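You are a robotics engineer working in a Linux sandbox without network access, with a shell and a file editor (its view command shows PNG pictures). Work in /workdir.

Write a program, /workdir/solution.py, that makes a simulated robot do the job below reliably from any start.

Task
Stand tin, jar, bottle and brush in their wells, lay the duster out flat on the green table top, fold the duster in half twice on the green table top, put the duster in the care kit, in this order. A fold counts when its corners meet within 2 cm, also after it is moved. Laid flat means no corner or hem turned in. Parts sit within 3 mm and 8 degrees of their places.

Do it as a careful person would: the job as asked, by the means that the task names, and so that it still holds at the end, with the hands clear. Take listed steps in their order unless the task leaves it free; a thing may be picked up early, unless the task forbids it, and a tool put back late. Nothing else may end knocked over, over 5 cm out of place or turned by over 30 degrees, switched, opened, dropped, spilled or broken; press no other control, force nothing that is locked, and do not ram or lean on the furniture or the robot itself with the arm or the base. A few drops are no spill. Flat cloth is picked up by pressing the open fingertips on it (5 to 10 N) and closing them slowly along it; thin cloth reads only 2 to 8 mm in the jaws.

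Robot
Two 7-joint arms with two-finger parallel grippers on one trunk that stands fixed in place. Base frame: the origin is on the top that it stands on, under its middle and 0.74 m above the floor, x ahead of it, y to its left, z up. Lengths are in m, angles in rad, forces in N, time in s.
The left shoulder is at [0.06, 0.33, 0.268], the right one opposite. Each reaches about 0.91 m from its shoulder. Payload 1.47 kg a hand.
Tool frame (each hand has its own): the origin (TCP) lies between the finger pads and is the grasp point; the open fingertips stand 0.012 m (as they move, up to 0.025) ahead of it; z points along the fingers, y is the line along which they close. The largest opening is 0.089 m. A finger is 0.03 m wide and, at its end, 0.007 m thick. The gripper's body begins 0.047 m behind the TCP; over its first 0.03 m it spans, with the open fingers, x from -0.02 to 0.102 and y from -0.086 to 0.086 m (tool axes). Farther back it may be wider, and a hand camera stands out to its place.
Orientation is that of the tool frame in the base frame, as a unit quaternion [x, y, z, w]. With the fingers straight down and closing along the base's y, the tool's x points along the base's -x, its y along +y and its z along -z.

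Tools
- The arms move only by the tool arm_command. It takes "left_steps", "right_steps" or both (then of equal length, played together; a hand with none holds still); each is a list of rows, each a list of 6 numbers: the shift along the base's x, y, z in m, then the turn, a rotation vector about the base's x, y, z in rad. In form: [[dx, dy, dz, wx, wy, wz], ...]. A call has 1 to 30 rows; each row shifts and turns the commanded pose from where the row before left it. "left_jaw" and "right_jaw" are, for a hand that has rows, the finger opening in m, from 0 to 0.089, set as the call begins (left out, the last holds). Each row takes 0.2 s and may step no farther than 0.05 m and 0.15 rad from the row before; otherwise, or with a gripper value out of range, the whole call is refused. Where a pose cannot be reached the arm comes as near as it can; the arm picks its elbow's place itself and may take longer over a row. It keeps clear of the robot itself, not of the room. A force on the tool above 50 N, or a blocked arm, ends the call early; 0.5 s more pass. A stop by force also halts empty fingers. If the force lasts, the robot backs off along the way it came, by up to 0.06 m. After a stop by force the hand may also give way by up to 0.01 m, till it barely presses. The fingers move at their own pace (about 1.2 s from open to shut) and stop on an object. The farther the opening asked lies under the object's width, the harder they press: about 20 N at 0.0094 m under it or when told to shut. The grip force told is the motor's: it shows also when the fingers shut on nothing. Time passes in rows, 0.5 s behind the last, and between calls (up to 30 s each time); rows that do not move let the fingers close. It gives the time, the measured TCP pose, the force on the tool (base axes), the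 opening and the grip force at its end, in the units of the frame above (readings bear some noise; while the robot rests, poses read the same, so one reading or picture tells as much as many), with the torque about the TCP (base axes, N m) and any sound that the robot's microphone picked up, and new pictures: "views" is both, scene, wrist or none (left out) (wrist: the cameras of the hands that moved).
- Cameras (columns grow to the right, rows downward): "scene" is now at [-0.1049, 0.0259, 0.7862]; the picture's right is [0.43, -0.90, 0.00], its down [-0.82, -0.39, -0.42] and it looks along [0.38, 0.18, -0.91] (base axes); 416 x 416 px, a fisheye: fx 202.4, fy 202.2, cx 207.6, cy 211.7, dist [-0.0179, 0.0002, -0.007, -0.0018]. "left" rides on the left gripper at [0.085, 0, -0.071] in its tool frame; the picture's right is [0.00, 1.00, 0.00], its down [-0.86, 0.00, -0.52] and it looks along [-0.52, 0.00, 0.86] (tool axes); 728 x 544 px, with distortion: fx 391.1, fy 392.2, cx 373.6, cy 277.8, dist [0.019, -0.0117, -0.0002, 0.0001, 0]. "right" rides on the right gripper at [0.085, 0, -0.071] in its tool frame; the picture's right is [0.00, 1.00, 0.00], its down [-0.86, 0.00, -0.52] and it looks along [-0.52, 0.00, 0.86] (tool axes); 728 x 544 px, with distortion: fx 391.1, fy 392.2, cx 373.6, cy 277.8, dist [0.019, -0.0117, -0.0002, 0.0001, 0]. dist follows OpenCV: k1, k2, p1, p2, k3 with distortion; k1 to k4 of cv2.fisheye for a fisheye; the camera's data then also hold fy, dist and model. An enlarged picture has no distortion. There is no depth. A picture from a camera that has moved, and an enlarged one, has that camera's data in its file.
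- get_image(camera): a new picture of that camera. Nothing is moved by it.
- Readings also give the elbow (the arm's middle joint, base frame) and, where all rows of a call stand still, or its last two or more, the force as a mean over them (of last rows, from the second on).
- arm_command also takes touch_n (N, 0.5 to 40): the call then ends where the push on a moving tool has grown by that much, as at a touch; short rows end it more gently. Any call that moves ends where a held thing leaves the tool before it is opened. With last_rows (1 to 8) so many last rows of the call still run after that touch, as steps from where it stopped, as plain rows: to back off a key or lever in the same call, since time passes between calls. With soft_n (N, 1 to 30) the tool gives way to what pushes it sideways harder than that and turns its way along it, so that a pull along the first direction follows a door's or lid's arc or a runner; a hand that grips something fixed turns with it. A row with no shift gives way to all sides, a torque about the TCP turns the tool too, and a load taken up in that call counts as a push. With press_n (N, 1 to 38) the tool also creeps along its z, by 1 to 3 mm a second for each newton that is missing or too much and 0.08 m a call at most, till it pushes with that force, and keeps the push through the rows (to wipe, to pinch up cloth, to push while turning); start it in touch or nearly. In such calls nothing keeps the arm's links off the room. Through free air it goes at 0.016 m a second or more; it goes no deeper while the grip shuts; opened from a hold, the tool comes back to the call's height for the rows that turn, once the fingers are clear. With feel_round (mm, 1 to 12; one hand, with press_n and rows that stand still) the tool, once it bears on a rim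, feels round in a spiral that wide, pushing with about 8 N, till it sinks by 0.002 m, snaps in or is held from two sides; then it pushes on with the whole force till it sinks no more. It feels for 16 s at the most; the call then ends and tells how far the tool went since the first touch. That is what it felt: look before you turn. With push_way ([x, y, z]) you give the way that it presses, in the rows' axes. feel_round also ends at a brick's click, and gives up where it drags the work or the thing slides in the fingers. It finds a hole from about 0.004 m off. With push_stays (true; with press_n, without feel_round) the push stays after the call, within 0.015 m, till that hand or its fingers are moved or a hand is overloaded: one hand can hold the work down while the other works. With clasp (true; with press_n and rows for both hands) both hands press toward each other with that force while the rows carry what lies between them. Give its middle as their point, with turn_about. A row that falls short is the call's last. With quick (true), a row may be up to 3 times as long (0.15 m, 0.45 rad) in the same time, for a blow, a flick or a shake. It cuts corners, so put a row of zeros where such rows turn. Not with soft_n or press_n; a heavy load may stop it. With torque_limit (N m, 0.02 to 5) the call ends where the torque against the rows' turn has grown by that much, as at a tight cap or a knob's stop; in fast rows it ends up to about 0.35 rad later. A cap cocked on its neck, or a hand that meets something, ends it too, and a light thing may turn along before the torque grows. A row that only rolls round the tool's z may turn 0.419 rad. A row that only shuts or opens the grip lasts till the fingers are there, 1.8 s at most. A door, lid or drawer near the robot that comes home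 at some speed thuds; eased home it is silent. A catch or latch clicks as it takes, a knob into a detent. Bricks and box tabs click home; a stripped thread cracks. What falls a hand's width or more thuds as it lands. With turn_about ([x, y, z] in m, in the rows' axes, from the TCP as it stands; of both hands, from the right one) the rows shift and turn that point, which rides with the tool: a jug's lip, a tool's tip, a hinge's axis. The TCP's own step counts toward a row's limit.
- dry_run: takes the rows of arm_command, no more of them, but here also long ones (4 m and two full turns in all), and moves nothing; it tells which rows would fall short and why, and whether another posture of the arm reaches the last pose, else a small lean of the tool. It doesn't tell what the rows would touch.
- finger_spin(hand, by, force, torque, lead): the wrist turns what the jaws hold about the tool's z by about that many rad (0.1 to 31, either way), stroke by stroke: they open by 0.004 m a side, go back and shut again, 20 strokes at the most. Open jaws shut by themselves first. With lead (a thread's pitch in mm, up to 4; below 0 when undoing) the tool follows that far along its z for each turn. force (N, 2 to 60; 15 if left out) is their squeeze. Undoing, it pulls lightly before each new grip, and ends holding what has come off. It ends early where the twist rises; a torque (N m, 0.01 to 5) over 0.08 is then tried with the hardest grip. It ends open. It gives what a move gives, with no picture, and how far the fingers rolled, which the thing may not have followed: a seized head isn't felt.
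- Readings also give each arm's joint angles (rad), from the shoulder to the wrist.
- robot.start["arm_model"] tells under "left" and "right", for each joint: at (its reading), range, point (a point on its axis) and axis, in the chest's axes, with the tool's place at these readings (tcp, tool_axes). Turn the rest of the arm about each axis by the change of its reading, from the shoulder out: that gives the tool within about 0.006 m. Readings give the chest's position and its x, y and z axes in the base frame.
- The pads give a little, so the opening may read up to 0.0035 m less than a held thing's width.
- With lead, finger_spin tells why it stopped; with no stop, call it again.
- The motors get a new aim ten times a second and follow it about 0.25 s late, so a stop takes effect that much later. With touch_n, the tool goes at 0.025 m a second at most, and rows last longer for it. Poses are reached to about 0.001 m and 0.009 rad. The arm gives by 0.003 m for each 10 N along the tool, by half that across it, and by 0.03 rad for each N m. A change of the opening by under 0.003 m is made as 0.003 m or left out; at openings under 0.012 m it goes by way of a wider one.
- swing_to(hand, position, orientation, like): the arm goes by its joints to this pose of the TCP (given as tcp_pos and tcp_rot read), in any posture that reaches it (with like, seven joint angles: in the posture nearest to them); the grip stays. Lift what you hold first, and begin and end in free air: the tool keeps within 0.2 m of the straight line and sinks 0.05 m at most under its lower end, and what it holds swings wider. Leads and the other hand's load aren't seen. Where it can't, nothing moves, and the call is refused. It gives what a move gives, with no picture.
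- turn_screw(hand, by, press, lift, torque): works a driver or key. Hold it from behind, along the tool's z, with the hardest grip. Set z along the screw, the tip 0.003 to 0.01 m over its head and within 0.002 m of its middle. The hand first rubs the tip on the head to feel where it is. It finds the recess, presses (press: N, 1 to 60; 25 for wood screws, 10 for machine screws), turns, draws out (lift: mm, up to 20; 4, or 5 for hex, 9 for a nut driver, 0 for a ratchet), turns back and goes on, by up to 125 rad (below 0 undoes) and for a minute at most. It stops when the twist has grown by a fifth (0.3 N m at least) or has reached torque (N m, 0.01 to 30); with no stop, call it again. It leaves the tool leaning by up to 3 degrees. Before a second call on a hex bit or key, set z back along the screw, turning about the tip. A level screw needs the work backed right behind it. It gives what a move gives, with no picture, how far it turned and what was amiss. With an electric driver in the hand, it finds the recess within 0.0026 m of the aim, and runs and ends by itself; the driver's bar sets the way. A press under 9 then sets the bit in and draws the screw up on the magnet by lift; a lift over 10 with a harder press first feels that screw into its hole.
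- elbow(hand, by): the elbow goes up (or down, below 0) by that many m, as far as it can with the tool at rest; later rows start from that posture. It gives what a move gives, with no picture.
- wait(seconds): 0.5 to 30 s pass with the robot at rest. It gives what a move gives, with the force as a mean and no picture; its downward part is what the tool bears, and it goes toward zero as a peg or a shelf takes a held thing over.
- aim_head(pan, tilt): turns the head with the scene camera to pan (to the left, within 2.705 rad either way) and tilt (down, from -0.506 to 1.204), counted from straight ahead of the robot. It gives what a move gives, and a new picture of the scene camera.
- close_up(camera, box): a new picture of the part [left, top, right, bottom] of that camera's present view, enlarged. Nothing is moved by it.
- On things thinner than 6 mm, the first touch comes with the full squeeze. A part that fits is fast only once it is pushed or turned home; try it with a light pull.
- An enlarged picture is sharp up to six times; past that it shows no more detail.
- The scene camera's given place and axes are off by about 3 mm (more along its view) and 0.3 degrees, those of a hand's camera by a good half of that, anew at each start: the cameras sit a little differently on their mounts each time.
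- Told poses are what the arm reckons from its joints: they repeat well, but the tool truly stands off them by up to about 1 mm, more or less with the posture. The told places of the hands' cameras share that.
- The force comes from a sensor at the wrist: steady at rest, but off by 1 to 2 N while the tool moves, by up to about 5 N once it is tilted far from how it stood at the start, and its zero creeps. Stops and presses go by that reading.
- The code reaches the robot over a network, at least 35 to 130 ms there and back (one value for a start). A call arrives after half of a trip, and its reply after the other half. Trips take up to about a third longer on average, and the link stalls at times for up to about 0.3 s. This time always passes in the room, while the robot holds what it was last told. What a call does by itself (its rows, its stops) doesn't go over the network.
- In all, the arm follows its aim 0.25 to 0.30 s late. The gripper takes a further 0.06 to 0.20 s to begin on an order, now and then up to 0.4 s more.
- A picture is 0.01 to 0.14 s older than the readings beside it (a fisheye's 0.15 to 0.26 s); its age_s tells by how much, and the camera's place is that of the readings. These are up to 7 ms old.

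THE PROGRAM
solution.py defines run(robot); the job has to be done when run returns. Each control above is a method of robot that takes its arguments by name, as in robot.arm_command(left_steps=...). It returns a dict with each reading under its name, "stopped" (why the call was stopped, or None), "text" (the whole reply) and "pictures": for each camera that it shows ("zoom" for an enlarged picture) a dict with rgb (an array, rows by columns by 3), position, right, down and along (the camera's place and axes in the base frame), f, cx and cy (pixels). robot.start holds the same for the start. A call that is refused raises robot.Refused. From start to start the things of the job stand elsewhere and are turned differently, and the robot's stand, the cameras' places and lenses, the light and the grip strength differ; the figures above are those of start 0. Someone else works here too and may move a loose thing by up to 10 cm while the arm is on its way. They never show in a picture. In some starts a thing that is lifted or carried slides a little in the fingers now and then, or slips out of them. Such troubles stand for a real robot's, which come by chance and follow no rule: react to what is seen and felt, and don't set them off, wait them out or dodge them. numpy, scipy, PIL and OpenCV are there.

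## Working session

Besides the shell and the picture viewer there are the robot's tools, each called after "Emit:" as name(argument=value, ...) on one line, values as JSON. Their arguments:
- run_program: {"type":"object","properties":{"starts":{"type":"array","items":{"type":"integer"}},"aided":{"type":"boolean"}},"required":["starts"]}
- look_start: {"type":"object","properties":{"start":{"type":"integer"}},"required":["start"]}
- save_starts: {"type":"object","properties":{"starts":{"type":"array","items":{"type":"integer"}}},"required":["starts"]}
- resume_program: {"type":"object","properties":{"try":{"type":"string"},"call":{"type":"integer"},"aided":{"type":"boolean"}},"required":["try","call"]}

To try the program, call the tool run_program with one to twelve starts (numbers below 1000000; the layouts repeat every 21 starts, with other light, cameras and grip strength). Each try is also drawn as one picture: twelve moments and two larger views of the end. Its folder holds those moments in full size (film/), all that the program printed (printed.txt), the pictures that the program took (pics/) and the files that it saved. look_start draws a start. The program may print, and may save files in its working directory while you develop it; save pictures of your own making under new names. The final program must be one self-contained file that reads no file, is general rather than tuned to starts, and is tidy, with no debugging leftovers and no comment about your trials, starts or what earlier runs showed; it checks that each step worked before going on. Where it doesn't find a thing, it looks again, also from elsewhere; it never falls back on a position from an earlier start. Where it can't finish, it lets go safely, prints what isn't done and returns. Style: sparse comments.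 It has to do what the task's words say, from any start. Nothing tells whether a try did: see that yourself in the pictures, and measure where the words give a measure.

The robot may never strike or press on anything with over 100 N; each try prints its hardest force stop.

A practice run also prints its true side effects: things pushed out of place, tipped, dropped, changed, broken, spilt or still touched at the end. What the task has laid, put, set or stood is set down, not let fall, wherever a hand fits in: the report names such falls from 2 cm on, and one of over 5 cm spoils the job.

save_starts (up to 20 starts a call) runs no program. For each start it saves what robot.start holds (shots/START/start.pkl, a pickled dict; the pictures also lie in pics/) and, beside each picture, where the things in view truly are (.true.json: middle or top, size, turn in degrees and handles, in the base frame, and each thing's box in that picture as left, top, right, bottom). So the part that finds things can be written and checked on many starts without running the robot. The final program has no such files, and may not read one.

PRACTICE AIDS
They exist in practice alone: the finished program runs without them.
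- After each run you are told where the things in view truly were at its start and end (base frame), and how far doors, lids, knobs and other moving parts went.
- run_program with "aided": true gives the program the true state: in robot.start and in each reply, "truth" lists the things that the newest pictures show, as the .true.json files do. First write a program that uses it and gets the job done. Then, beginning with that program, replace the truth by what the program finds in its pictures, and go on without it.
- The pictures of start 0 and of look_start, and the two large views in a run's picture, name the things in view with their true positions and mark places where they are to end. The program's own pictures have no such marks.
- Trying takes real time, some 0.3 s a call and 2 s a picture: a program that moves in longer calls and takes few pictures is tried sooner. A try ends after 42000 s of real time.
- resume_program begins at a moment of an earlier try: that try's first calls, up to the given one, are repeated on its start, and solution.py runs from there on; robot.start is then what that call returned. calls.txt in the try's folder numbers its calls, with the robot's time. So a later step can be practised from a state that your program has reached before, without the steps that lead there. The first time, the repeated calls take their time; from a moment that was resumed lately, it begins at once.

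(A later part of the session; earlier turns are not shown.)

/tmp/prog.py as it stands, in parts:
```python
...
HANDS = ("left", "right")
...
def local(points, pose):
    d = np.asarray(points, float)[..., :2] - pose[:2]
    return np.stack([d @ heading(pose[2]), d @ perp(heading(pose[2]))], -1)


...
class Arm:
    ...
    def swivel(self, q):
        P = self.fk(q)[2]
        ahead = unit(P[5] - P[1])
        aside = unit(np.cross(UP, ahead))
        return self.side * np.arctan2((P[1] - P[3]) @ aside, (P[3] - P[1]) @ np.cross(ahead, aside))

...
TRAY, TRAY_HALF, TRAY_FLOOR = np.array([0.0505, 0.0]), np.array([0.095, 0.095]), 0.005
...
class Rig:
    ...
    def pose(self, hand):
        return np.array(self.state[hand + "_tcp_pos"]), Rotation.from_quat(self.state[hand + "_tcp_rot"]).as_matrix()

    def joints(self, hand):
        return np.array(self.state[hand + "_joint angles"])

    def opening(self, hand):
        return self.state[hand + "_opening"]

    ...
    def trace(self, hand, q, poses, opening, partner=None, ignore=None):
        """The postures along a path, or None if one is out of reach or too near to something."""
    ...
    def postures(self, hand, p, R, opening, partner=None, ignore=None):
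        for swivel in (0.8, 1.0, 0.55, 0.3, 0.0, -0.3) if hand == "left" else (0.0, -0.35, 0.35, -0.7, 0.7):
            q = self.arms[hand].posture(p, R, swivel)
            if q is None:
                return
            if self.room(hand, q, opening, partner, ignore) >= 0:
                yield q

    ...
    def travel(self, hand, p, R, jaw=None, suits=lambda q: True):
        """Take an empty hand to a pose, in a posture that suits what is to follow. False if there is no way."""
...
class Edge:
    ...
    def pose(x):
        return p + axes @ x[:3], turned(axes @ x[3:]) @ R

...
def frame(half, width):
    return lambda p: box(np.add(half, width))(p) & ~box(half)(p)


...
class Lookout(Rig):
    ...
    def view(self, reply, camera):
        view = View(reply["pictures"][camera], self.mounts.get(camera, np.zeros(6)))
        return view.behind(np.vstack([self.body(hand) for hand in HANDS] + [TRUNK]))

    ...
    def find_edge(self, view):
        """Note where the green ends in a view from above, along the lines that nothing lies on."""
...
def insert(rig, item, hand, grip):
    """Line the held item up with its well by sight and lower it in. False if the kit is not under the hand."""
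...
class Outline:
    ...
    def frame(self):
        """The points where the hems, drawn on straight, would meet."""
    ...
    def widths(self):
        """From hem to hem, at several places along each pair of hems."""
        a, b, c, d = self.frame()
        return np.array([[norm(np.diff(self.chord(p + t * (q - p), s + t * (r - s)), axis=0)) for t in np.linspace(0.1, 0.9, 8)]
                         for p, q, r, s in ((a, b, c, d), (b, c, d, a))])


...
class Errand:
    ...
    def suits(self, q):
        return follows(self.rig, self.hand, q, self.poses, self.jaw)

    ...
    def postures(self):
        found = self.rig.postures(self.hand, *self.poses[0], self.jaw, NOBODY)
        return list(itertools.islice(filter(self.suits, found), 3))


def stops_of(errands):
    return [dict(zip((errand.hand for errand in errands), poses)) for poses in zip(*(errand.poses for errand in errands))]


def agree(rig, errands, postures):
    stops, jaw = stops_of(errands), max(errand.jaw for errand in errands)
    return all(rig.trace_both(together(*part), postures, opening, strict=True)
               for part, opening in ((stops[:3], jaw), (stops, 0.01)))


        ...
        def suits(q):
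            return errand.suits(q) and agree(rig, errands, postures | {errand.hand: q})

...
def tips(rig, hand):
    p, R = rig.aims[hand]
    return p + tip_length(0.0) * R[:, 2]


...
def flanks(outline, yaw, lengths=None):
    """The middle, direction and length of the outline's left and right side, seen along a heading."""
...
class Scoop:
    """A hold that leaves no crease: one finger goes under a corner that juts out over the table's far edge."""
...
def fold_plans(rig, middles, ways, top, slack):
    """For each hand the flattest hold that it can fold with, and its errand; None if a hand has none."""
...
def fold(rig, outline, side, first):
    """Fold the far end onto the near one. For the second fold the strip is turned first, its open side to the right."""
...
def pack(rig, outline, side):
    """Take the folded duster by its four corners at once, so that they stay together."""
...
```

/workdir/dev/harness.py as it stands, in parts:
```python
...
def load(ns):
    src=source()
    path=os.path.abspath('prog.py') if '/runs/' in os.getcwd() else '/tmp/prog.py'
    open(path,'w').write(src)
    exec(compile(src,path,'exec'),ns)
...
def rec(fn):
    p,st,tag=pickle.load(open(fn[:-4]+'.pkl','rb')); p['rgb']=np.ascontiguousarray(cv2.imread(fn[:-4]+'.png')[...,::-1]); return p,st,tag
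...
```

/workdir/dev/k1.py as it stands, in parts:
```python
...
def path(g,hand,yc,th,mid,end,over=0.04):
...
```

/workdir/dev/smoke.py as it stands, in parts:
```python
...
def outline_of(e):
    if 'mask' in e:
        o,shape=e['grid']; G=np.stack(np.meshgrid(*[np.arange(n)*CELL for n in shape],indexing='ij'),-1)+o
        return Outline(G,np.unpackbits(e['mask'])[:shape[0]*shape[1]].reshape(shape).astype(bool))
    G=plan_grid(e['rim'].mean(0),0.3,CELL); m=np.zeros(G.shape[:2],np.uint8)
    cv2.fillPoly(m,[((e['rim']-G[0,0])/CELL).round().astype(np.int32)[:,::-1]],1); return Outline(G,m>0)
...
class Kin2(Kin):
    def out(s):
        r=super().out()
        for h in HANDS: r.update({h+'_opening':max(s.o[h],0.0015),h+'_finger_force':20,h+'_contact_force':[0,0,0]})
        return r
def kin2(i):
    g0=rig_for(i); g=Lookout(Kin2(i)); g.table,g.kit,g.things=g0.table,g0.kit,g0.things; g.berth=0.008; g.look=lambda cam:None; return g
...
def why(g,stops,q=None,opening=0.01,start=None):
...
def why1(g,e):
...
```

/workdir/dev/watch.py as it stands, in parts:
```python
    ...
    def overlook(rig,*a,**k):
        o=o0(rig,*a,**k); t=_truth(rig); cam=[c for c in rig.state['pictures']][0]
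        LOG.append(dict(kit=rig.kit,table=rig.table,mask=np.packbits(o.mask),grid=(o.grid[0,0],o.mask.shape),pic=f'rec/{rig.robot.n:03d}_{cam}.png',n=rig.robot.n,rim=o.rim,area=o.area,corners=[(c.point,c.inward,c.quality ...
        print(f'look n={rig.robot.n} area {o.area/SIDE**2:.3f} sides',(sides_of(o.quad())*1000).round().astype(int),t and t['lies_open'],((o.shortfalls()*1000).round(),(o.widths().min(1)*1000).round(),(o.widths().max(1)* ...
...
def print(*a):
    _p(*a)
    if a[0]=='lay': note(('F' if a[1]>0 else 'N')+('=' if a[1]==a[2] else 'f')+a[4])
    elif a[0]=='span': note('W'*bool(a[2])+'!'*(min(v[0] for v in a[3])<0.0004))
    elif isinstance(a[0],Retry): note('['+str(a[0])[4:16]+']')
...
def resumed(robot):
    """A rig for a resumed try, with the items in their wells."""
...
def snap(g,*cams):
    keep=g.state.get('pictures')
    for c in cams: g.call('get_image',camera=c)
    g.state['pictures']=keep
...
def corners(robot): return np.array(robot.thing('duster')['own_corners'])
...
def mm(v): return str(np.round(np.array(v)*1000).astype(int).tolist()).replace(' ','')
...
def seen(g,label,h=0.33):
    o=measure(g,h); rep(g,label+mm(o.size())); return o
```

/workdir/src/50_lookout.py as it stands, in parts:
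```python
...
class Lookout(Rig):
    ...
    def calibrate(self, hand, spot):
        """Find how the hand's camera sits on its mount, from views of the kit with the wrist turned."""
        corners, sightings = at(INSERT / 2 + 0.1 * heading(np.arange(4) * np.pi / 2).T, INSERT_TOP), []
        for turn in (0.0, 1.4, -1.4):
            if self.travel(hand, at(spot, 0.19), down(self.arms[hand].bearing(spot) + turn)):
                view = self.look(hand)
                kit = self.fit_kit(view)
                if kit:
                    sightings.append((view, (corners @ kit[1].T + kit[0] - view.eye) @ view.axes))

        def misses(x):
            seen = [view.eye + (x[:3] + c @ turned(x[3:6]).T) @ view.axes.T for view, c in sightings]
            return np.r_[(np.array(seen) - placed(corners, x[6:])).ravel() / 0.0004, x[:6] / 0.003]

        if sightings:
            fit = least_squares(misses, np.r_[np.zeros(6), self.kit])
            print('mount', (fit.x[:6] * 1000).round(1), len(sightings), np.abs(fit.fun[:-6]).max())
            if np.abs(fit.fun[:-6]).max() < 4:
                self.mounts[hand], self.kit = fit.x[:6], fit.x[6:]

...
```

```bash
cd /workdir && grep -H "## mount" runs/09[05]_start*/trace.txt | sed 's/runs.//; s/.trace.txt//' ; cat dev/n1.py; cat dev/l.sh
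```

```text
090_start106:## mount [ 1.4  0.6 -2.2 -0.4  1.4  0.7] 3 0.6646597137738817
090_start106:## mount [-0.1  0.2 -2.2 -1.4  0.2  0.1] 3 0.7964393025752976
090_start108:## mount [ 0.4 -0.5  2.6 -2.2  1.   0.3] 3 1.0220989295119283
090_start108:## mount [ 0.4 -0.3  2.5 -4.  -1.6 -0.8] 3 2.8298349142887034
090_start110:## mount [-1.  -0.5  1.9  1.9  1.3  0.9] 3 0.6246216513990273
090_start110:## mount [-0.3  0.5 -1.6  1.8  1.4  0.8] 3 0.7382491130810721
090_start112:## mount [ 0.1 -0.1  4.6 -0.7 -0.2 -0.1] 3 0.5276758117141005
090_start112:## mount [ 1.1  2.6  2.3 -1.2  0.3  0.1] 3 0.6524001554313735
090_start113:## mount [ 1.1 -0.4 -1.1 -0.2  0.6  0.2] 3 0.9417052032303744
090_start113:## mount [ 0.3  0.4  0.5 -2.5 -0.9 -0.6] 3 1.0146728858179999
090_start114:## mount [ 0.6 -0.1  5.4 -3.  -0.2 -0.2] 3 1.6548660216226911
090_start115:## mount [ 0.8 -0.1 -1.5  1.4  1.3  0.7] 3 0.4699590454725934
090_start115:## mount [ 2.9 -0.8 -0.9 -1.  -1.3 -1.1] 3 1.4763250096604292
090_start116:## mount [-0.2 -0.3  3.1 -0.1 -0.1 -0. ] 3 1.393397614397867
090_start116:## mount [-0.4 -1.5  0.3 -1.9 -2.9 -1.8] 3 3.2368573299256136
090_start117:## mount [ 0.5  1.2  3.6  2.4 -0.1 -0.1] 3 0.8929981855499043
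090_start117:## mount [ 1.2  0.9  1.8  0.8 -0.3 -0.3] 2 0.22272197321626316
090_start118:## mount [ 1.4 -0.9 -2.4 -0.4  1.   0.5] 3 0.7758647617891502
090_start118:## mount [  0.6  -1.5  -3.3 -10.1   0.6   0.2] 3 4.343456482266608
090_start122:## mount [-1.8  1.7 -3.5 -2.1 -1.7 -0.9] 3 0.7016240994391596
090_start122:## mount [ 1.6  1.1 -0.2  0.3  0.9  0.4] 3 0.7083436409843942
090_start124:## mount [-0.1  0.7 -1.   1.8  1.8  1. ] 3 0.63347300600999
090_start124:## mount [-1.6  0.2  2.7  2.1  2.   1.3] 3 0.44074162190479643
095_start126:## mount [-0.3  1.8  2.1 -0.1  2.1  1.3] 3 0.6023973749073354
095_start126:## mount [-1.1  2.   0.1  1.7 -2.  -1.1] 2 0.6015882594478418
095_start128:## mount [ 0.1  0.4  0.5 -0.8 -0.8 -0.5] 3 0.8612108999821003
095_start128:## mount [ 1.2  2.2 -1.1 -1.3 -0.6 -0.5] 3 1.2112650751310883
095_start129:## mount [ 0.6 -1.6 -1.1  1.1  3.4  2. ] 3 0.8634072605233182
095_start129:## mount [-0.7 -0.8 -2.1 -5.7 -0.   0.1] 3 2.0765365490598393
095_start130:## mount [ 0.6 -0.8  0.9  2.   0.  -0.1] 3 0.7539737395900921
095_start130:## mount [ 1.1 -0.2 -5.  -0.4 -1.2 -0.8] 3 1.2385390327753105
095_start131:## mount [ 1.5 -1.2  0.4  0.5  2.6  1.4] 3 0.4266466295608541
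095_start131:## mount [-0.6 -2.  -2.7 -0.5  0.3  0.3] 3 1.002031153546582
095_start133:## mount [ 0.4 -0.4 -0.6  0.9  0.8  0.4] 3 0.9954184365196065
095_start133:## mount [ 0.4  1.4 -1.4 -0.5  3.8  2.2] 3 1.1072985218002658
095_start134:## mount [ 0.9  0.2  2.1 -0.1  0.8  0.3] 3 0.6338849220734188
095_start134:## mount [-1.9  0.7 -2.   2.7 -2.8 -1.5] 3 0.9068344998058689
095_start135:## mount [ 1.6  0.3 -3.5 -2.6 -1.3 -0.9] 3 0.572030536684625
095_start135:## mount [-1.   0.2 -3.9 -0.3 -0.7 -0.4] 3 0.8407120448979295
095_start137:## mount [0.3 1.6 2.7 0.8 2.4 1.4] 3 1.1701426133318809
095_start137:## mount [ 0.3  1.6  1.8 -0.2 -0.3 -0.1] 3 1.7237149204160813
095_start138:## mount [-1.4  1.7  0.6  2.7 -1.5 -0.9] 3 1.7696476944998976
095_start138:## mount [ 0.8  0.1  2.3 -1.3 -1.8 -1.1] 3 0.7609468849100083
095_start143:## mount [ 0.7  0.3 -3.1 -1.4  0.1 -0. ] 3 0.3127651837779577
095_start143:## mount [-1.4  0.8  2.   0.6 -1.6 -0.8] 3 0.584281747749299
095_start145:## mount [ 0.3 -0.2 -1.  -0.6  1.   0.6] 3 0.8446945115024758
095_start145:## mount [ 0.1 -0.8  4.2  0.9  1.4  0.8] 3 1.086859144210639
_ground=Rig.ground
def ground(self,s):
    return np.where(s[:,0]-s[:,3]>getattr(self,'edge',9),-0.3,_ground(self,s))
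Rig.ground=ground

def find_edge(rig, view):
    xs=rig.table[1]+np.arange(-0.04,0.03,0.0005); ys=np.arange(-0.1,0.4,0.005)
    green,seen=view.sample("table",at(np.stack(np.meshgrid(xs,ys),-1),0.0))
    ok=(seen.min(1)>0.99)&(green[:,:20].min(1)>0.5)&(green[:,-10:].max(1)<0.5)
    e=xs[0]+0.0005*(green[ok]>0.5).sum(1)
    print('edge',ok.sum(),np.percentile(e,[10,50,90]).round(4) if ok.any() else '')
    return np.median(e) if ok.sum()>10 else None

def pose_of(outline, length):
    (x,y),size,angle=cv2.minAreaRect(outline.rim.astype(np.float32))
    yaw=wrap(2*(np.radians(angle)+np.pi/2*(size[1]>size[0])))/2
    return np.r_[[x,y]+(length-max(size))/2*heading(yaw)*(outline.rim[:,0].max()>0.58),yaw]

def slide(rig, start, goal, offset, jaw=0.08, force=5):
    for hand,flip in itertools.product(HANDS,(0,1)):
        ends=[(placed(offset,pose),pose[2]+flip*np.pi) for pose in (start,goal)]
        pitch=np.mean([pitch_for(rig,hand,at(p,0.0),yaw) for p,yaw in ends])
        poses=[tip_pose(at(ends[k][0],z),down(ends[k][1],pitch),jaw) for k,z in ((0,0.06),(0,0.016),(1,0.016),(1,0.07))]
        errand=Errand(rig,hand,poses,jaw)
        if get_ready(rig,[errand]):
            descend(rig,{hand:poses[1]}); press(rig,[hand],force)
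            p,R=rig.aims[hand]
            rig.glide({hand:line((p,R),(at(poses[2][0],p[2]),poses[2][1]),step=0.012,turn=0.07)},press_n=force,push_way=[0,0,-1])
            rig.shift(hand,0.06*UP,step=0.015)
            rig.cloth=goal[None,:2]
            return True
    return False

def scooping(hand, point, tilt, roll, yaw=0.0, opening=0.0, pitch=0.25):
    """Fingers that lean in from the hand's side, with the tip of the lower one at a point."""
    s=SIGN[hand]; R=turned(yaw*UP)@turned([0,pitch,0])@turned([-s*tilt,0,0])@down(np.pi*(s>0)-s*roll)
    return point-tip_length(opening)*R[:,2]+opening/2*np.sign(R[2,1])*R[:,1],R

class Fold:
    def __init__(self, rig, hand, pose, size, tilt, mid, last, top, bite=0.027, jaw=0.078, slack=0.004):
        s=SIGN[hand]; y=s*(size[0]/2-bite); x=(rig.edge+0.021-placed([0,y],pose)[0])/np.cos(pose[2]); self.back=size[1]/2-x
        self.scoop=[scooping(hand,placed([x,y+s*d,z],pose),tilt,0,0,w) for d,z,w in ((0.042,0.04,jaw),(0.042,-0.04,jaw),(0.005,-0.04,jaw),(0,-0.004,jaw),(0,-0.001,0.045),(0,0.002,0.006))]
        self.arc=[]
        for t in np.linspace(0,1,13)[1:]:
            a=np.pi*t
            self.arc.append(scooping(hand,placed([x*np.cos(a),y-s*slack*np.sin(a),0.006+(top-0.006)*t+0.095*np.sin(a)],pose),np.interp(t,[0,0.4,0.6,1],[tilt,mid,mid,last]),a,2*t*pose[2]))
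        self.leave=[scooping(hand,placed([-x,y+s*d,top+z],pose),last,np.pi,2*pose[2],0.02) for d,z in ((0,0),(0,0),(0.008,0.003),(0.016,0.007),(0.024,0.013),(0.031,0.022),(0.033,0.04),(0.033,0.08))]
        self.errand=Errand(rig,hand,[self.scoop[0],self.scoop[-1]]+self.arc+self.leave[-3:],jaw,True)

def plan_fold(rig,pose,size,top,first=0,**k):
    F={}
    for hand in HANDS:
        for t in ((0.8,1.1,0.75),(0.8,0.95,0.75),(0.8,0.8,0.75),(0.7,0.8,0.65),(0.65,0.65,0.65),(0.55,0.55,0.55))[first:]:
            f=Fold(rig,hand,pose,size,*t,top,**k); f.t=t
            if f.errand.postures: F[hand]=f; break
        else: return None
    return F
grep -hE '^## .|^      > [^s]' /workdir/runs/$1*/trace.txt | cut -c4-${2:-200}
```

```bash
cd /workdir && mkdir -p dev/old && mv dev/{a1,a2,a3,a4,b1,b2,k1,k2,k3,n1,x1,x2,x3,x4,x5,x6}.py dev/old/ && sed -i 's/np.abs(fit.fun\[:-6\]).max() < 4:/np.abs(fit.fun[:-6]).max() < 7:/' src/50_lookout.py && cat > dev/c1.py <<'EOF'
import sys; sys.path.insert(0,'/workdir/dev')
import harness,traceback,time; harness.load(globals()); exec(open('/workdir/dev/watch.py').read())
def st(g,label,*cams):
    snap(g,*(cams or ('scene',))); print(label,'n',g.robot.n,mm(corners(g.robot)),'tips',mm([tips(g,h) for h in HANDS]),mm([g.opening(h)*10 for h in HANDS]))
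_t=Scoop.take
def _take(s):
    ok=_t(s); st(s.rig,f'took {s.hand} tilt {s.tilt} edge {s.rig.edge:.4f} {ok}'); return ok
Scoop.take=_take
_s=slip_out
def slip_out(g,hands):
    st(g,'down'); _s(g,hands); st(g,'off')
_c=convey
def convey(g,*stops,step=0.03):
    if len(stops[0])==2: return _c(g,*stops,step=step)
    for k in range(0,len(stops),2): _c(g,*stops[k:k+2],step=step); st(g,f'pack{k}','scene')
def run(robot):
    robot,g=resumed(robot); g.berth=0.008; g.cloth=np.array([[0.45,0.12]])
    g.mounts={'left':np.array([1.1,-0.2,-5,-0.4,-1.2,-0.8])/1000,'right':np.array([0.6,-0.8,0.9,2,0,-0.1])/1000}
    try:
        overlook(g); o=overlook(g); side=np.median(o.widths())+0.002; print('side',side,g.edges,mm(o.frame()),mm(corners(robot)))
        fold(g,o,side,True); o=seen(g,'F1',0.39)
        fold(g,o,side,False); o=seen(g,'F2',0.32)
        pack(g,o,side); o=seen(g,'tray',0.32); print(mm(local(corners(robot),g.kit)-TRAY),g.edges)
    except Exception: print('CRASH',traceback.format_exc()[-900:])
EOF
cp dev/c1.py solution.py
```

```text
(no output)
```

Emit:
resume_program(try="095_start130", call=311, aided=true)

```text
start 130: the program ran to its end; ended at 626 s after 22 calls; force stops 0; side effects: none; picture: runs/115_start130/film.png
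truly, at the start (base frame, m): care kit middle [0.46, -0.238, 0.015], turned 89.0 degrees; horsehair brush middle [0.238, -0.107, 0.018], turned 162.0 degrees; balm tin middle [0.263, -0.349, 0.014], turned -115.0 degrees; wax jar middle [0.166, -0.18, 0.021], turned 34.0 degrees; lotion bottle middle [0.327, 0.007, 0.042], turned 154.0 degrees; duster middle [0.32, 0.21, 0.016], its own corners [[0.358, 0.094, 0.001], [0.325, 0.194, 0.001], [0.223, 0.299, 0.001], [0.392, 0.233, 0.001]], 25% lying open; green table top top [0.25, 0.012, 0.0], turned 0.0 degrees; care kit top [0.461, -0.188, 0.005], turned 89.0 degrees
truly, at the end (base frame, m): care kit middle [0.46, -0.238, 0.015], turned 89.0 degrees; horsehair brush middle [0.458, -0.337, 0.03], turned 179.0 degrees; balm tin middle [0.521, -0.325, 0.026], turned -111.0 degrees; wax jar middle [0.395, -0.314, 0.033], turned -22.0 degrees; lotion bottle middle [0.392, -0.36, 0.054], turned 9.0 degrees; duster middle [0.479, 0.122, 0.0], its own corners [[0.622, -0.025, -0.01], [0.613, 0.264, -0.011], [0.329, 0.261, 0.005], [0.337, -0.022, 0.001]], 94% lying open; green table top top [0.25, 0.012, 0.0], turned 0.0 degrees; care kit top [0.461, -0.188, 0.005], turned 89.0 degrees
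```

```bash
cd /workdir && sh dev/l.sh 115 900
```

```text
look n=2 area 1.004 sides [283 284 286 288] 0.96 (array([2., 3., 1., 4.]), array([286., 288.]), array([288., 295.]))
look n=4 area 1.004 sides [285 283 285 286] 0.96 (array([3., 4., 0., 4.]), array([285., 289.]), array([289., 294.]))
side 0.2909999999989975 [np.float64(0.598), np.float64(0.5985)] [[268,270],[253,-19],[542,-39],[555,248]] [[542,-39,8],[555,246,1],[264,264,4],[257,-22,1]]
look n=18 area 0.934 sides [274 280 276 287] 0.94 (array([-0., -1.,  3., -8.]), array([285., 266.]), array([291., 272.]))
CRASH Traceback (most recent call last):
```

```bash
cd /workdir && tail -n 40 runs/115_start130/trace.txt | cut -c1-260; ls runs/115_start130/rec
```

```text
      ql [-0.965, -0.243, 1.41, 2.164, 0.258, 0.97, 0.265]
[8 t=585.1 13s] elbow {'by': -0.0285} L n=0 p=[0.4676, 0.1091, 0.2022] F=[0.3, 0.1, -0.4] o=0.0802/0.1
      ql [-1.075, -0.497, 1.438, 2.145, 0.545, 1.065, 0.054]
[9 t=586.0 13s] arm_command {} L n=1 p=[0.4897, 0.1074, 0.1694] F=[0.5, 0.4, 0.0] o=0.0802/0.1
      ql [-1.389, -0.503, 1.726, 2.054, 0.569, 1.075, 0.016]
[10 t=587.4 15s] arm_command {'left_jaw': 0.08} L n=3 p=[0.4894, 0.108, 0.0753] F=[0.7, 0.3, -0.3] o=0.0802/0.0
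      ql [-1.573, -0.623, 1.981, 2.133, 0.759, 0.885, -0.099]
[11 t=589.8 16s] arm_command {'touch_n': 6} L n=5 p=[0.4894, 0.1076, 0.0314] F=[0.4, 0.3, -0.3] o=0.0802/0.0
      ql [-1.658, -0.702, 2.098, 2.135, 0.866, 0.813, -0.162]
[12 t=591.4 19s] arm_command {'press_n': 5, 'push_way': [0, 0, -1]} L n=5 p=[0.4892, 0.1081, 0.0206] F=[0.4, 0.2, -0.3] o=0.0802/0.1
      ql [-1.677, -0.721, 2.126, 2.133, 0.894, 0.798, -0.178]
[13 t=593.1 23s] arm_command {'press_n': 5, 'push_way': [0, 0, -1]} L n=5 p=[0.4908, 0.1073, 0.0168] F=[-1.0, 0.3, 6.1] o=0.0809/2.2
      ql [-1.691, -0.733, 2.138, 2.121, 0.901, 0.803, -0.183]
[14 t=594.7 28s] arm_command {'press_n': 5, 'push_way': [0, 0, -1]} L n=5 p=[0.4908, 0.1073, 0.0168] F=[-0.9, 0.2, 6.3] o=0.0809/2.0
      ql [-1.691, -0.733, 2.138, 2.121, 0.901, 0.803, -0.183]
[15 t=596.7 36s] arm_command {'press_n': 5, 'push_way': [0, 0, -1]} L n=7 p=[0.5664, 0.12, 0.017] F=[-0.9, 0.0, 4.7] o=0.0806/1.4
      ql [-1.915, -0.876, 2.182, 1.859, 0.911, 0.918, -0.18]
[16 t=598.2 39s] arm_command {} L n=4 p=[0.565, 0.1201, 0.075] F=[0.5, -0.4, -0.2] o=0.0802/0.2
      ql [-1.845, -0.785, 2.072, 1.861, 0.82, 1.012, -0.134]
[17 t=600.4 41s] arm_command {'left_jaw': 0.089} L n=8 p=[0.4303, 0.1205, 0.2938] F=[0.2, 0.0, -0.5] o=0.0889/0.1
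      ql [-0.574, -0.85, 0.942, 2.368, 0.658, 0.991, 0.044]
[18 t=None 42s] get_image {'camera': 'left'}
      cloth [[0.622, -0.025, -0.01], [0.613, 0.264, -0.011], [0.329, 0.261, 0.005], [0.337, -0.022, 0.001]] open 0.94 top 0.008 {}
## look n=18 area 0.934 sides [274 280 276 287] 0.94 (array([-0., -1.,  3., -8.]), array([285., 266.]), array([291., 272.]))
[19 t=608.1 52s] arm_command {} L n=5 p=[0.4184, 0.2857, 0.2504] F=[0.4, -0.2, -0.6] o=0.0889/0.0
      ql [-0.756, -0.545, 0.749, 2.337, 0.372, 1.243, -0.332]
[20 t=613.9 62s] arm_command {} L n=1 p=[0.4134, 0.2578, 0.2502] F=[0.3, 0.1, -0.4] o=0.0889/0.1
      ql [-0.702, -0.557, 0.766, 2.339, 0.386, 1.248, -0.344]
[21 t=621.5 72s] arm_command {'left_jaw': 0.078} L n=7 p=[0.469, 0.2578, 0.2281] F=[0.8, 0.0, -0.9] o=0.0779/0.1
      ql [-1.29, -0.407, 1.375, 2.07, 0.26, 1.307, 0.63]
[22 t=626.0 76s] arm_command {} L n=19 p=[0.6186, 0.2602, 0.1696] F=[0.1, -0.7, -0.4] o=0.0779/0.0
      ql [-2.447, -0.843, 1.95, 1.625, 1.325, 1.749, 2.367]
## CRASH Traceback (most recent call last):
  File "solution.py", line 21, in run
    fold(g,o,side,True); o=seen(g,'F1',0.39)
    ~~~~^^^^^^^^^^^^^^^
  File "/workdir/runs/115_start130/prog.py", line 2020, in fold
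    raise Retry("the hands cannot get at the duster's corners")
<run_path>.Retry: the hands cannot get at the duster's corners

002_left.pkl
002_left.png
004_left.pkl
004_left.png
018_left.pkl
018_left.png
```

```bash
cd /workdir && cat > dev/k5.py <<'EOF'
exec(open('/workdir/dev/smoke.py').read().split("if __name__")[0])
L=pickle.load(open('/workdir/runs/115_start130/log.pkl','rb'))
p,st,_=harness.rec('/workdir/runs/115_start130/rec/018_left.png')
g=kin2(4); g.edges=[0.598]; g.kit=L[-1]['kit']; g.table=L[-1]['table']; print(g.table)
o0,o=outline_of(L[-2]),outline_of(L[-1])
lengths=flanks(o0,0.0)[2]; middles,ways,_=flanks(o,0.0,lengths); print(lengths,middles,ways,o.frame())
P=fold_plans(g,middles,ways,0.013,0.012); E=[e for _,e in P]; print([s.tilt for s,_ in P],[np.round(e.postures,2) for e in E])
for h in HANDS: g.robot.q[h]=np.array(st[h+'_joint angles'])
g.robot.q['left']=np.array([-2.447, -0.843, 1.95, 1.625, 1.325, 1.749, 2.367]); g.state.update(g.robot.out()); g.aims={h:g.pose(h) for h in HANDS}
q=g.joints('left'); print(g.arms['left'].swivel(q),E[0].suits(q),agree(g,E,{'left':q,'right':E[1].postures[0]}),why1(g,E[0]))
S=stops_of(E); print(why(g,S[1:3],{'left':q,'right':E[1].postures[0]},0.078,S[0]),why(g,S[1:],{'left':q,'right':E[1].postures[0]},0.01,S[0]))
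print(g.travel('right',*E[1].poses[0],0.078,E[1].suits))
EOF
python dev/k5.py
```

```text
[-0.095  0.595 -0.445  0.48 ]
[0.2882 0.2889] [[ 0.4796  0.2651]
 [ 0.4777 -0.0225]] [[ 1.      0.0043]
 [ 0.9998 -0.0197]] [[ 0.6023  0.2656]
 [ 0.3355  0.2645]
 [ 0.3333 -0.0196]
 [ 0.5984 -0.0249]]
[0.7, 0.8] [array([[ 0.7 ,  0.84, -1.19,  1.63,  1.32,  1.75,  2.37],
       [ 0.75,  0.99, -1.36,  1.62,  1.46,  1.89,  2.34],
       [ 0.57,  0.68, -0.94,  1.64,  1.15,  1.58,  2.41]]), array([[-0.79,  0.79,  1.09,  1.77,  0.15,  0.89, -0.05]])]
0.7938720800086662 False False 0.8:ok 1.0:ok 0.5:ok
(0.019, 'wall', 'left', 0, (0.618, 0.261, 0.147), '') (-0.001, 'self', 'left', 56, (0.338, 0.252, 0.032), '')
True
```

View /workdir/runs/115_start130/rec/018_left.png

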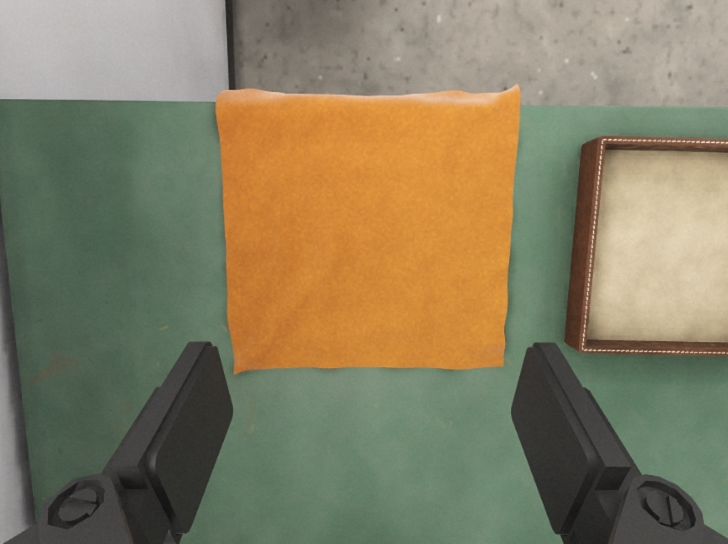

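```bash
cd /workdir && sh dev/l.sh 114 220 | head -30; python - <<'EOF'
import json
T=json.load(open('/workdir/shots/4/pics/000_scene.true.json')); T=T if isinstance(T,list) else T.get('things',T)
print([t for t in T if 'table' in t['name']])
EOF
cat > dev/k6.py <<'EOF'
exec(open('/workdir/dev/smoke.py').read().split("if __name__")[0])
import re
for d in sorted(glob.glob('/workdir/runs/09[05]_start*')):
    i=int(d.split('start')[-1])%21; M=[np.array(l.split('[')[1].split(']')[0].split(),float)/1000 for l in open(d+'/trace.txt') if l.startswith('## mount')]
    if len(M)<2: continue
    g=kin2(i); L=pickle.load(open(d+'/log.pkl','rb')); g.mounts={'right':M[0],'left':M[1]}; out=[]
    for e in L[:14]:
        if 'left' not in e['pic']: continue
        p,st,_=harness.rec(d+'/'+e['pic']); g.state.update(st); g.table=e['table']; g.edges=[]
        g.find_edge(g.view({'pictures':{'left':p}},'left')); out+=g.edges
    ref=0.54 if i in (1,8,17,19) else 0.59
    print(d[-12:],i,((np.array(out)-ref)*1000).round(1))
EOF
python dev/k6.py
```

```text
look n=2 area 0.980 sides [282 280 281 285] 0.96 (array([-0.,  4.,  1.,  3.]), array([282., 285.]), array([287., 290.]))
look n=4 area 0.981 sides [280 280 282 285] 0.96 (array([2., 4., 1., 3.]), array([281., 285.]), array([286., 290.]))
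edge 88 [0.5945 0.5955 0.597 ]
0.28549999999899756 0.2931131273508072
look n=18 area 0.939 sides [273 278 273 286] 0.93 (array([ 3., -1.,  4., -1.]), array([280., 272.]), array([290., 284.]))
plan [475,117,5] [((0.65, 0.65, 0.65), np.float64(0.0008)), ((0.65, 0.65, 0.65), np.float64(0.002))]
under n 25 [[619,-30,-5],[612,260,-9],[326,258,5],[332,-24,1]] tips [[621,239,56],[621,33,-23]] [779,779]
shut n 30 [[612,-16,35],[614,257,-9],[327,259,5],[332,-24,1]] tips [[621,239,56],[617,4,4]] [779,15]
under n 32 [[612,-16,35],[614,257,-9],[327,259,5],[332,-24,1]] tips [[621,203,-23],[617,4,4]] [779,15]
shut n 37 [[612,-16,34],[615,247,26],[327,259,5],[332,-24,1]] tips [[617,231,4],[617,5,4]] [15,15]
fold0 n 39 [[481,-19,123],[478,244,119],[329,258,5],[332,-24,1]] tips [[475,221,104],[476,13,104]] [15,15]
fold6 n 41 [[354,-20,37],[345,248,30],[326,258,2],[325,-26,1]] tips [[333,232,12],[335,1,12]] [15,15]
off n 43 [[331,-34,4],[328,256,5],[327,259,3],[325,-26,1]] tips [[334,258,98],[337,-25,98]] [198,198]
look n=50 area 0.503 sides [139 286 131 291] 0.51 
F1[146,295] 03:10/10[6,-8,3] 12:3/4[1,-3,2] top 0.015
look n=60 area 0.497 sides [140 279 128 283] 0.49 
slid[146,295] 03:11/11[8,7,-3] 12:5/5[5,0,2] top 0.01
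plan [478,115,-62] [((0.8, 1.1, 0.75), np.float64(0.0069)), ((0.8, 1.1, 0.75), np.float64(0.0011))]
under n 69 [[624,41,-6],[334,51,5],[329,51,3],[616,34,-3]] tips [[625,161,62],[622,88,-18]] [779,775]
shut n 74 [[615,39,29],[334,51,5],[329,52,3],[612,40,27]] tips [[625,161,62],[617,61,4]] [779,19]
under n 76 [[615,39,29],[334,51,5],[329,52,3],[612,40,27]] tips [[622,125,-18],[617,61,4]] [779,19]
shut n 81 [[615,39,29],[334,52,5],[330,52,4],[612,40,27]] tips [[617,151,4],[617,61,5]] [19,19]
fold0 n 84 [[474,39,114],[335,51,5],[330,51,3],[475,42,113]] tips [[481,157,109],[475,73,109]] [19,19]
fold6 n 86 [[348,55,43],[335,52,6],[331,52,4],[344,58,42]] tips [[345,169,22],[334,78,22]] [19,19]
off n 88 [[320,51,6],[336,50,3],[331,51,2],[325,50,11]] tips [[348,196,109],[334,51,109]] [201,201]
look n=93 area 0.256 sides [141 139 148 145] 0.25 
F2[149,151] 16/16 [[-8,0,6],[8,-1,3],[3,0,2],[-3,-1,11]] top 0.023
[{'name': 'green table top', 'top': [0.25, 0.012, 0.0], 'size': [0.68, 0.925], 'yaw': 0.0}]
090_start106 1 [8.5 9.  8.5 8.5 8.  8.5 8.5 8.5 9.  8.5 9. ]
090_start108 3 [ 9.  9. 10. 11. 10.  9.]
090_start110 5 [9.5 9.5]
090_start112 7 [8.  7.5]
090_start113 8 [8.  7.5 8.  8.  8. ]
090_start115 10 [9. 9. 9. 9. 9.]
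090_start116 11 [7.5 7.5 7.5 6.5 7.5 7.5]
090_start117 12 [9.  8.  8.5]
090_start118 13 [7. 7. 6.]
090_start122 17 [8.5 8.  7.5 8.  7.5 8. ]
090_start124 19 [9.  9.  9.5 9.  8.5 8.5 9.  9.5 8.5]
095_start126 0 [8.5 8.5 8.5 8.5 9.5 9.  9.  9.  9.5 8.5 9.  8.5]
095_start128 2 [ 9.5  9.5 10.   9.   9.5  9.  10.  10.  10.   9.5  9.  10. ]
095_start129 3 [7.5 7.5 8.  8.5 8.  7.5 7.  7.  7.  8.  7.5]
095_start130 4 [ 9.5  9.   9.5  9.5 11.   8.   8.5  8.5  8.5  8.5  8.5  8.5  8. ]
095_start131 5 [ 9.  10.5 11. ]
095_start133 7 [8.5 8.  6.5 7.  8.  7.5 7.5 8.  7.5 8.  8.  7.5]
095_start134 8 [9.  8.5 8.5 9.  8.  9.  8.5 8.5 9.  9.  9.  8.5 9. ]
095_start135 9 [7.  7.  7.5 7.  7.  6.5 7.  7.  8.  7.  7. ]
095_start137 11 [8.  7.5 7.5 7.5 7.5 8.  7.  8.5 8.  7.  7.5 7.5 8. ]
095_start138 12 [8.  8.  8.5 8.  8.5 8.  7.5 7.5 8.  7.5 8.  7.5]
095_start143 17 [ 9.5 10.   9.5  9.  11.   9.  10.  11.  10.   9.  10.5 10.5]
095_start145 19 [ 8.5  8.5  8.5  9.   9.   9.5  9.   8.5 10.   8.5  9.   9.   8.5]
```

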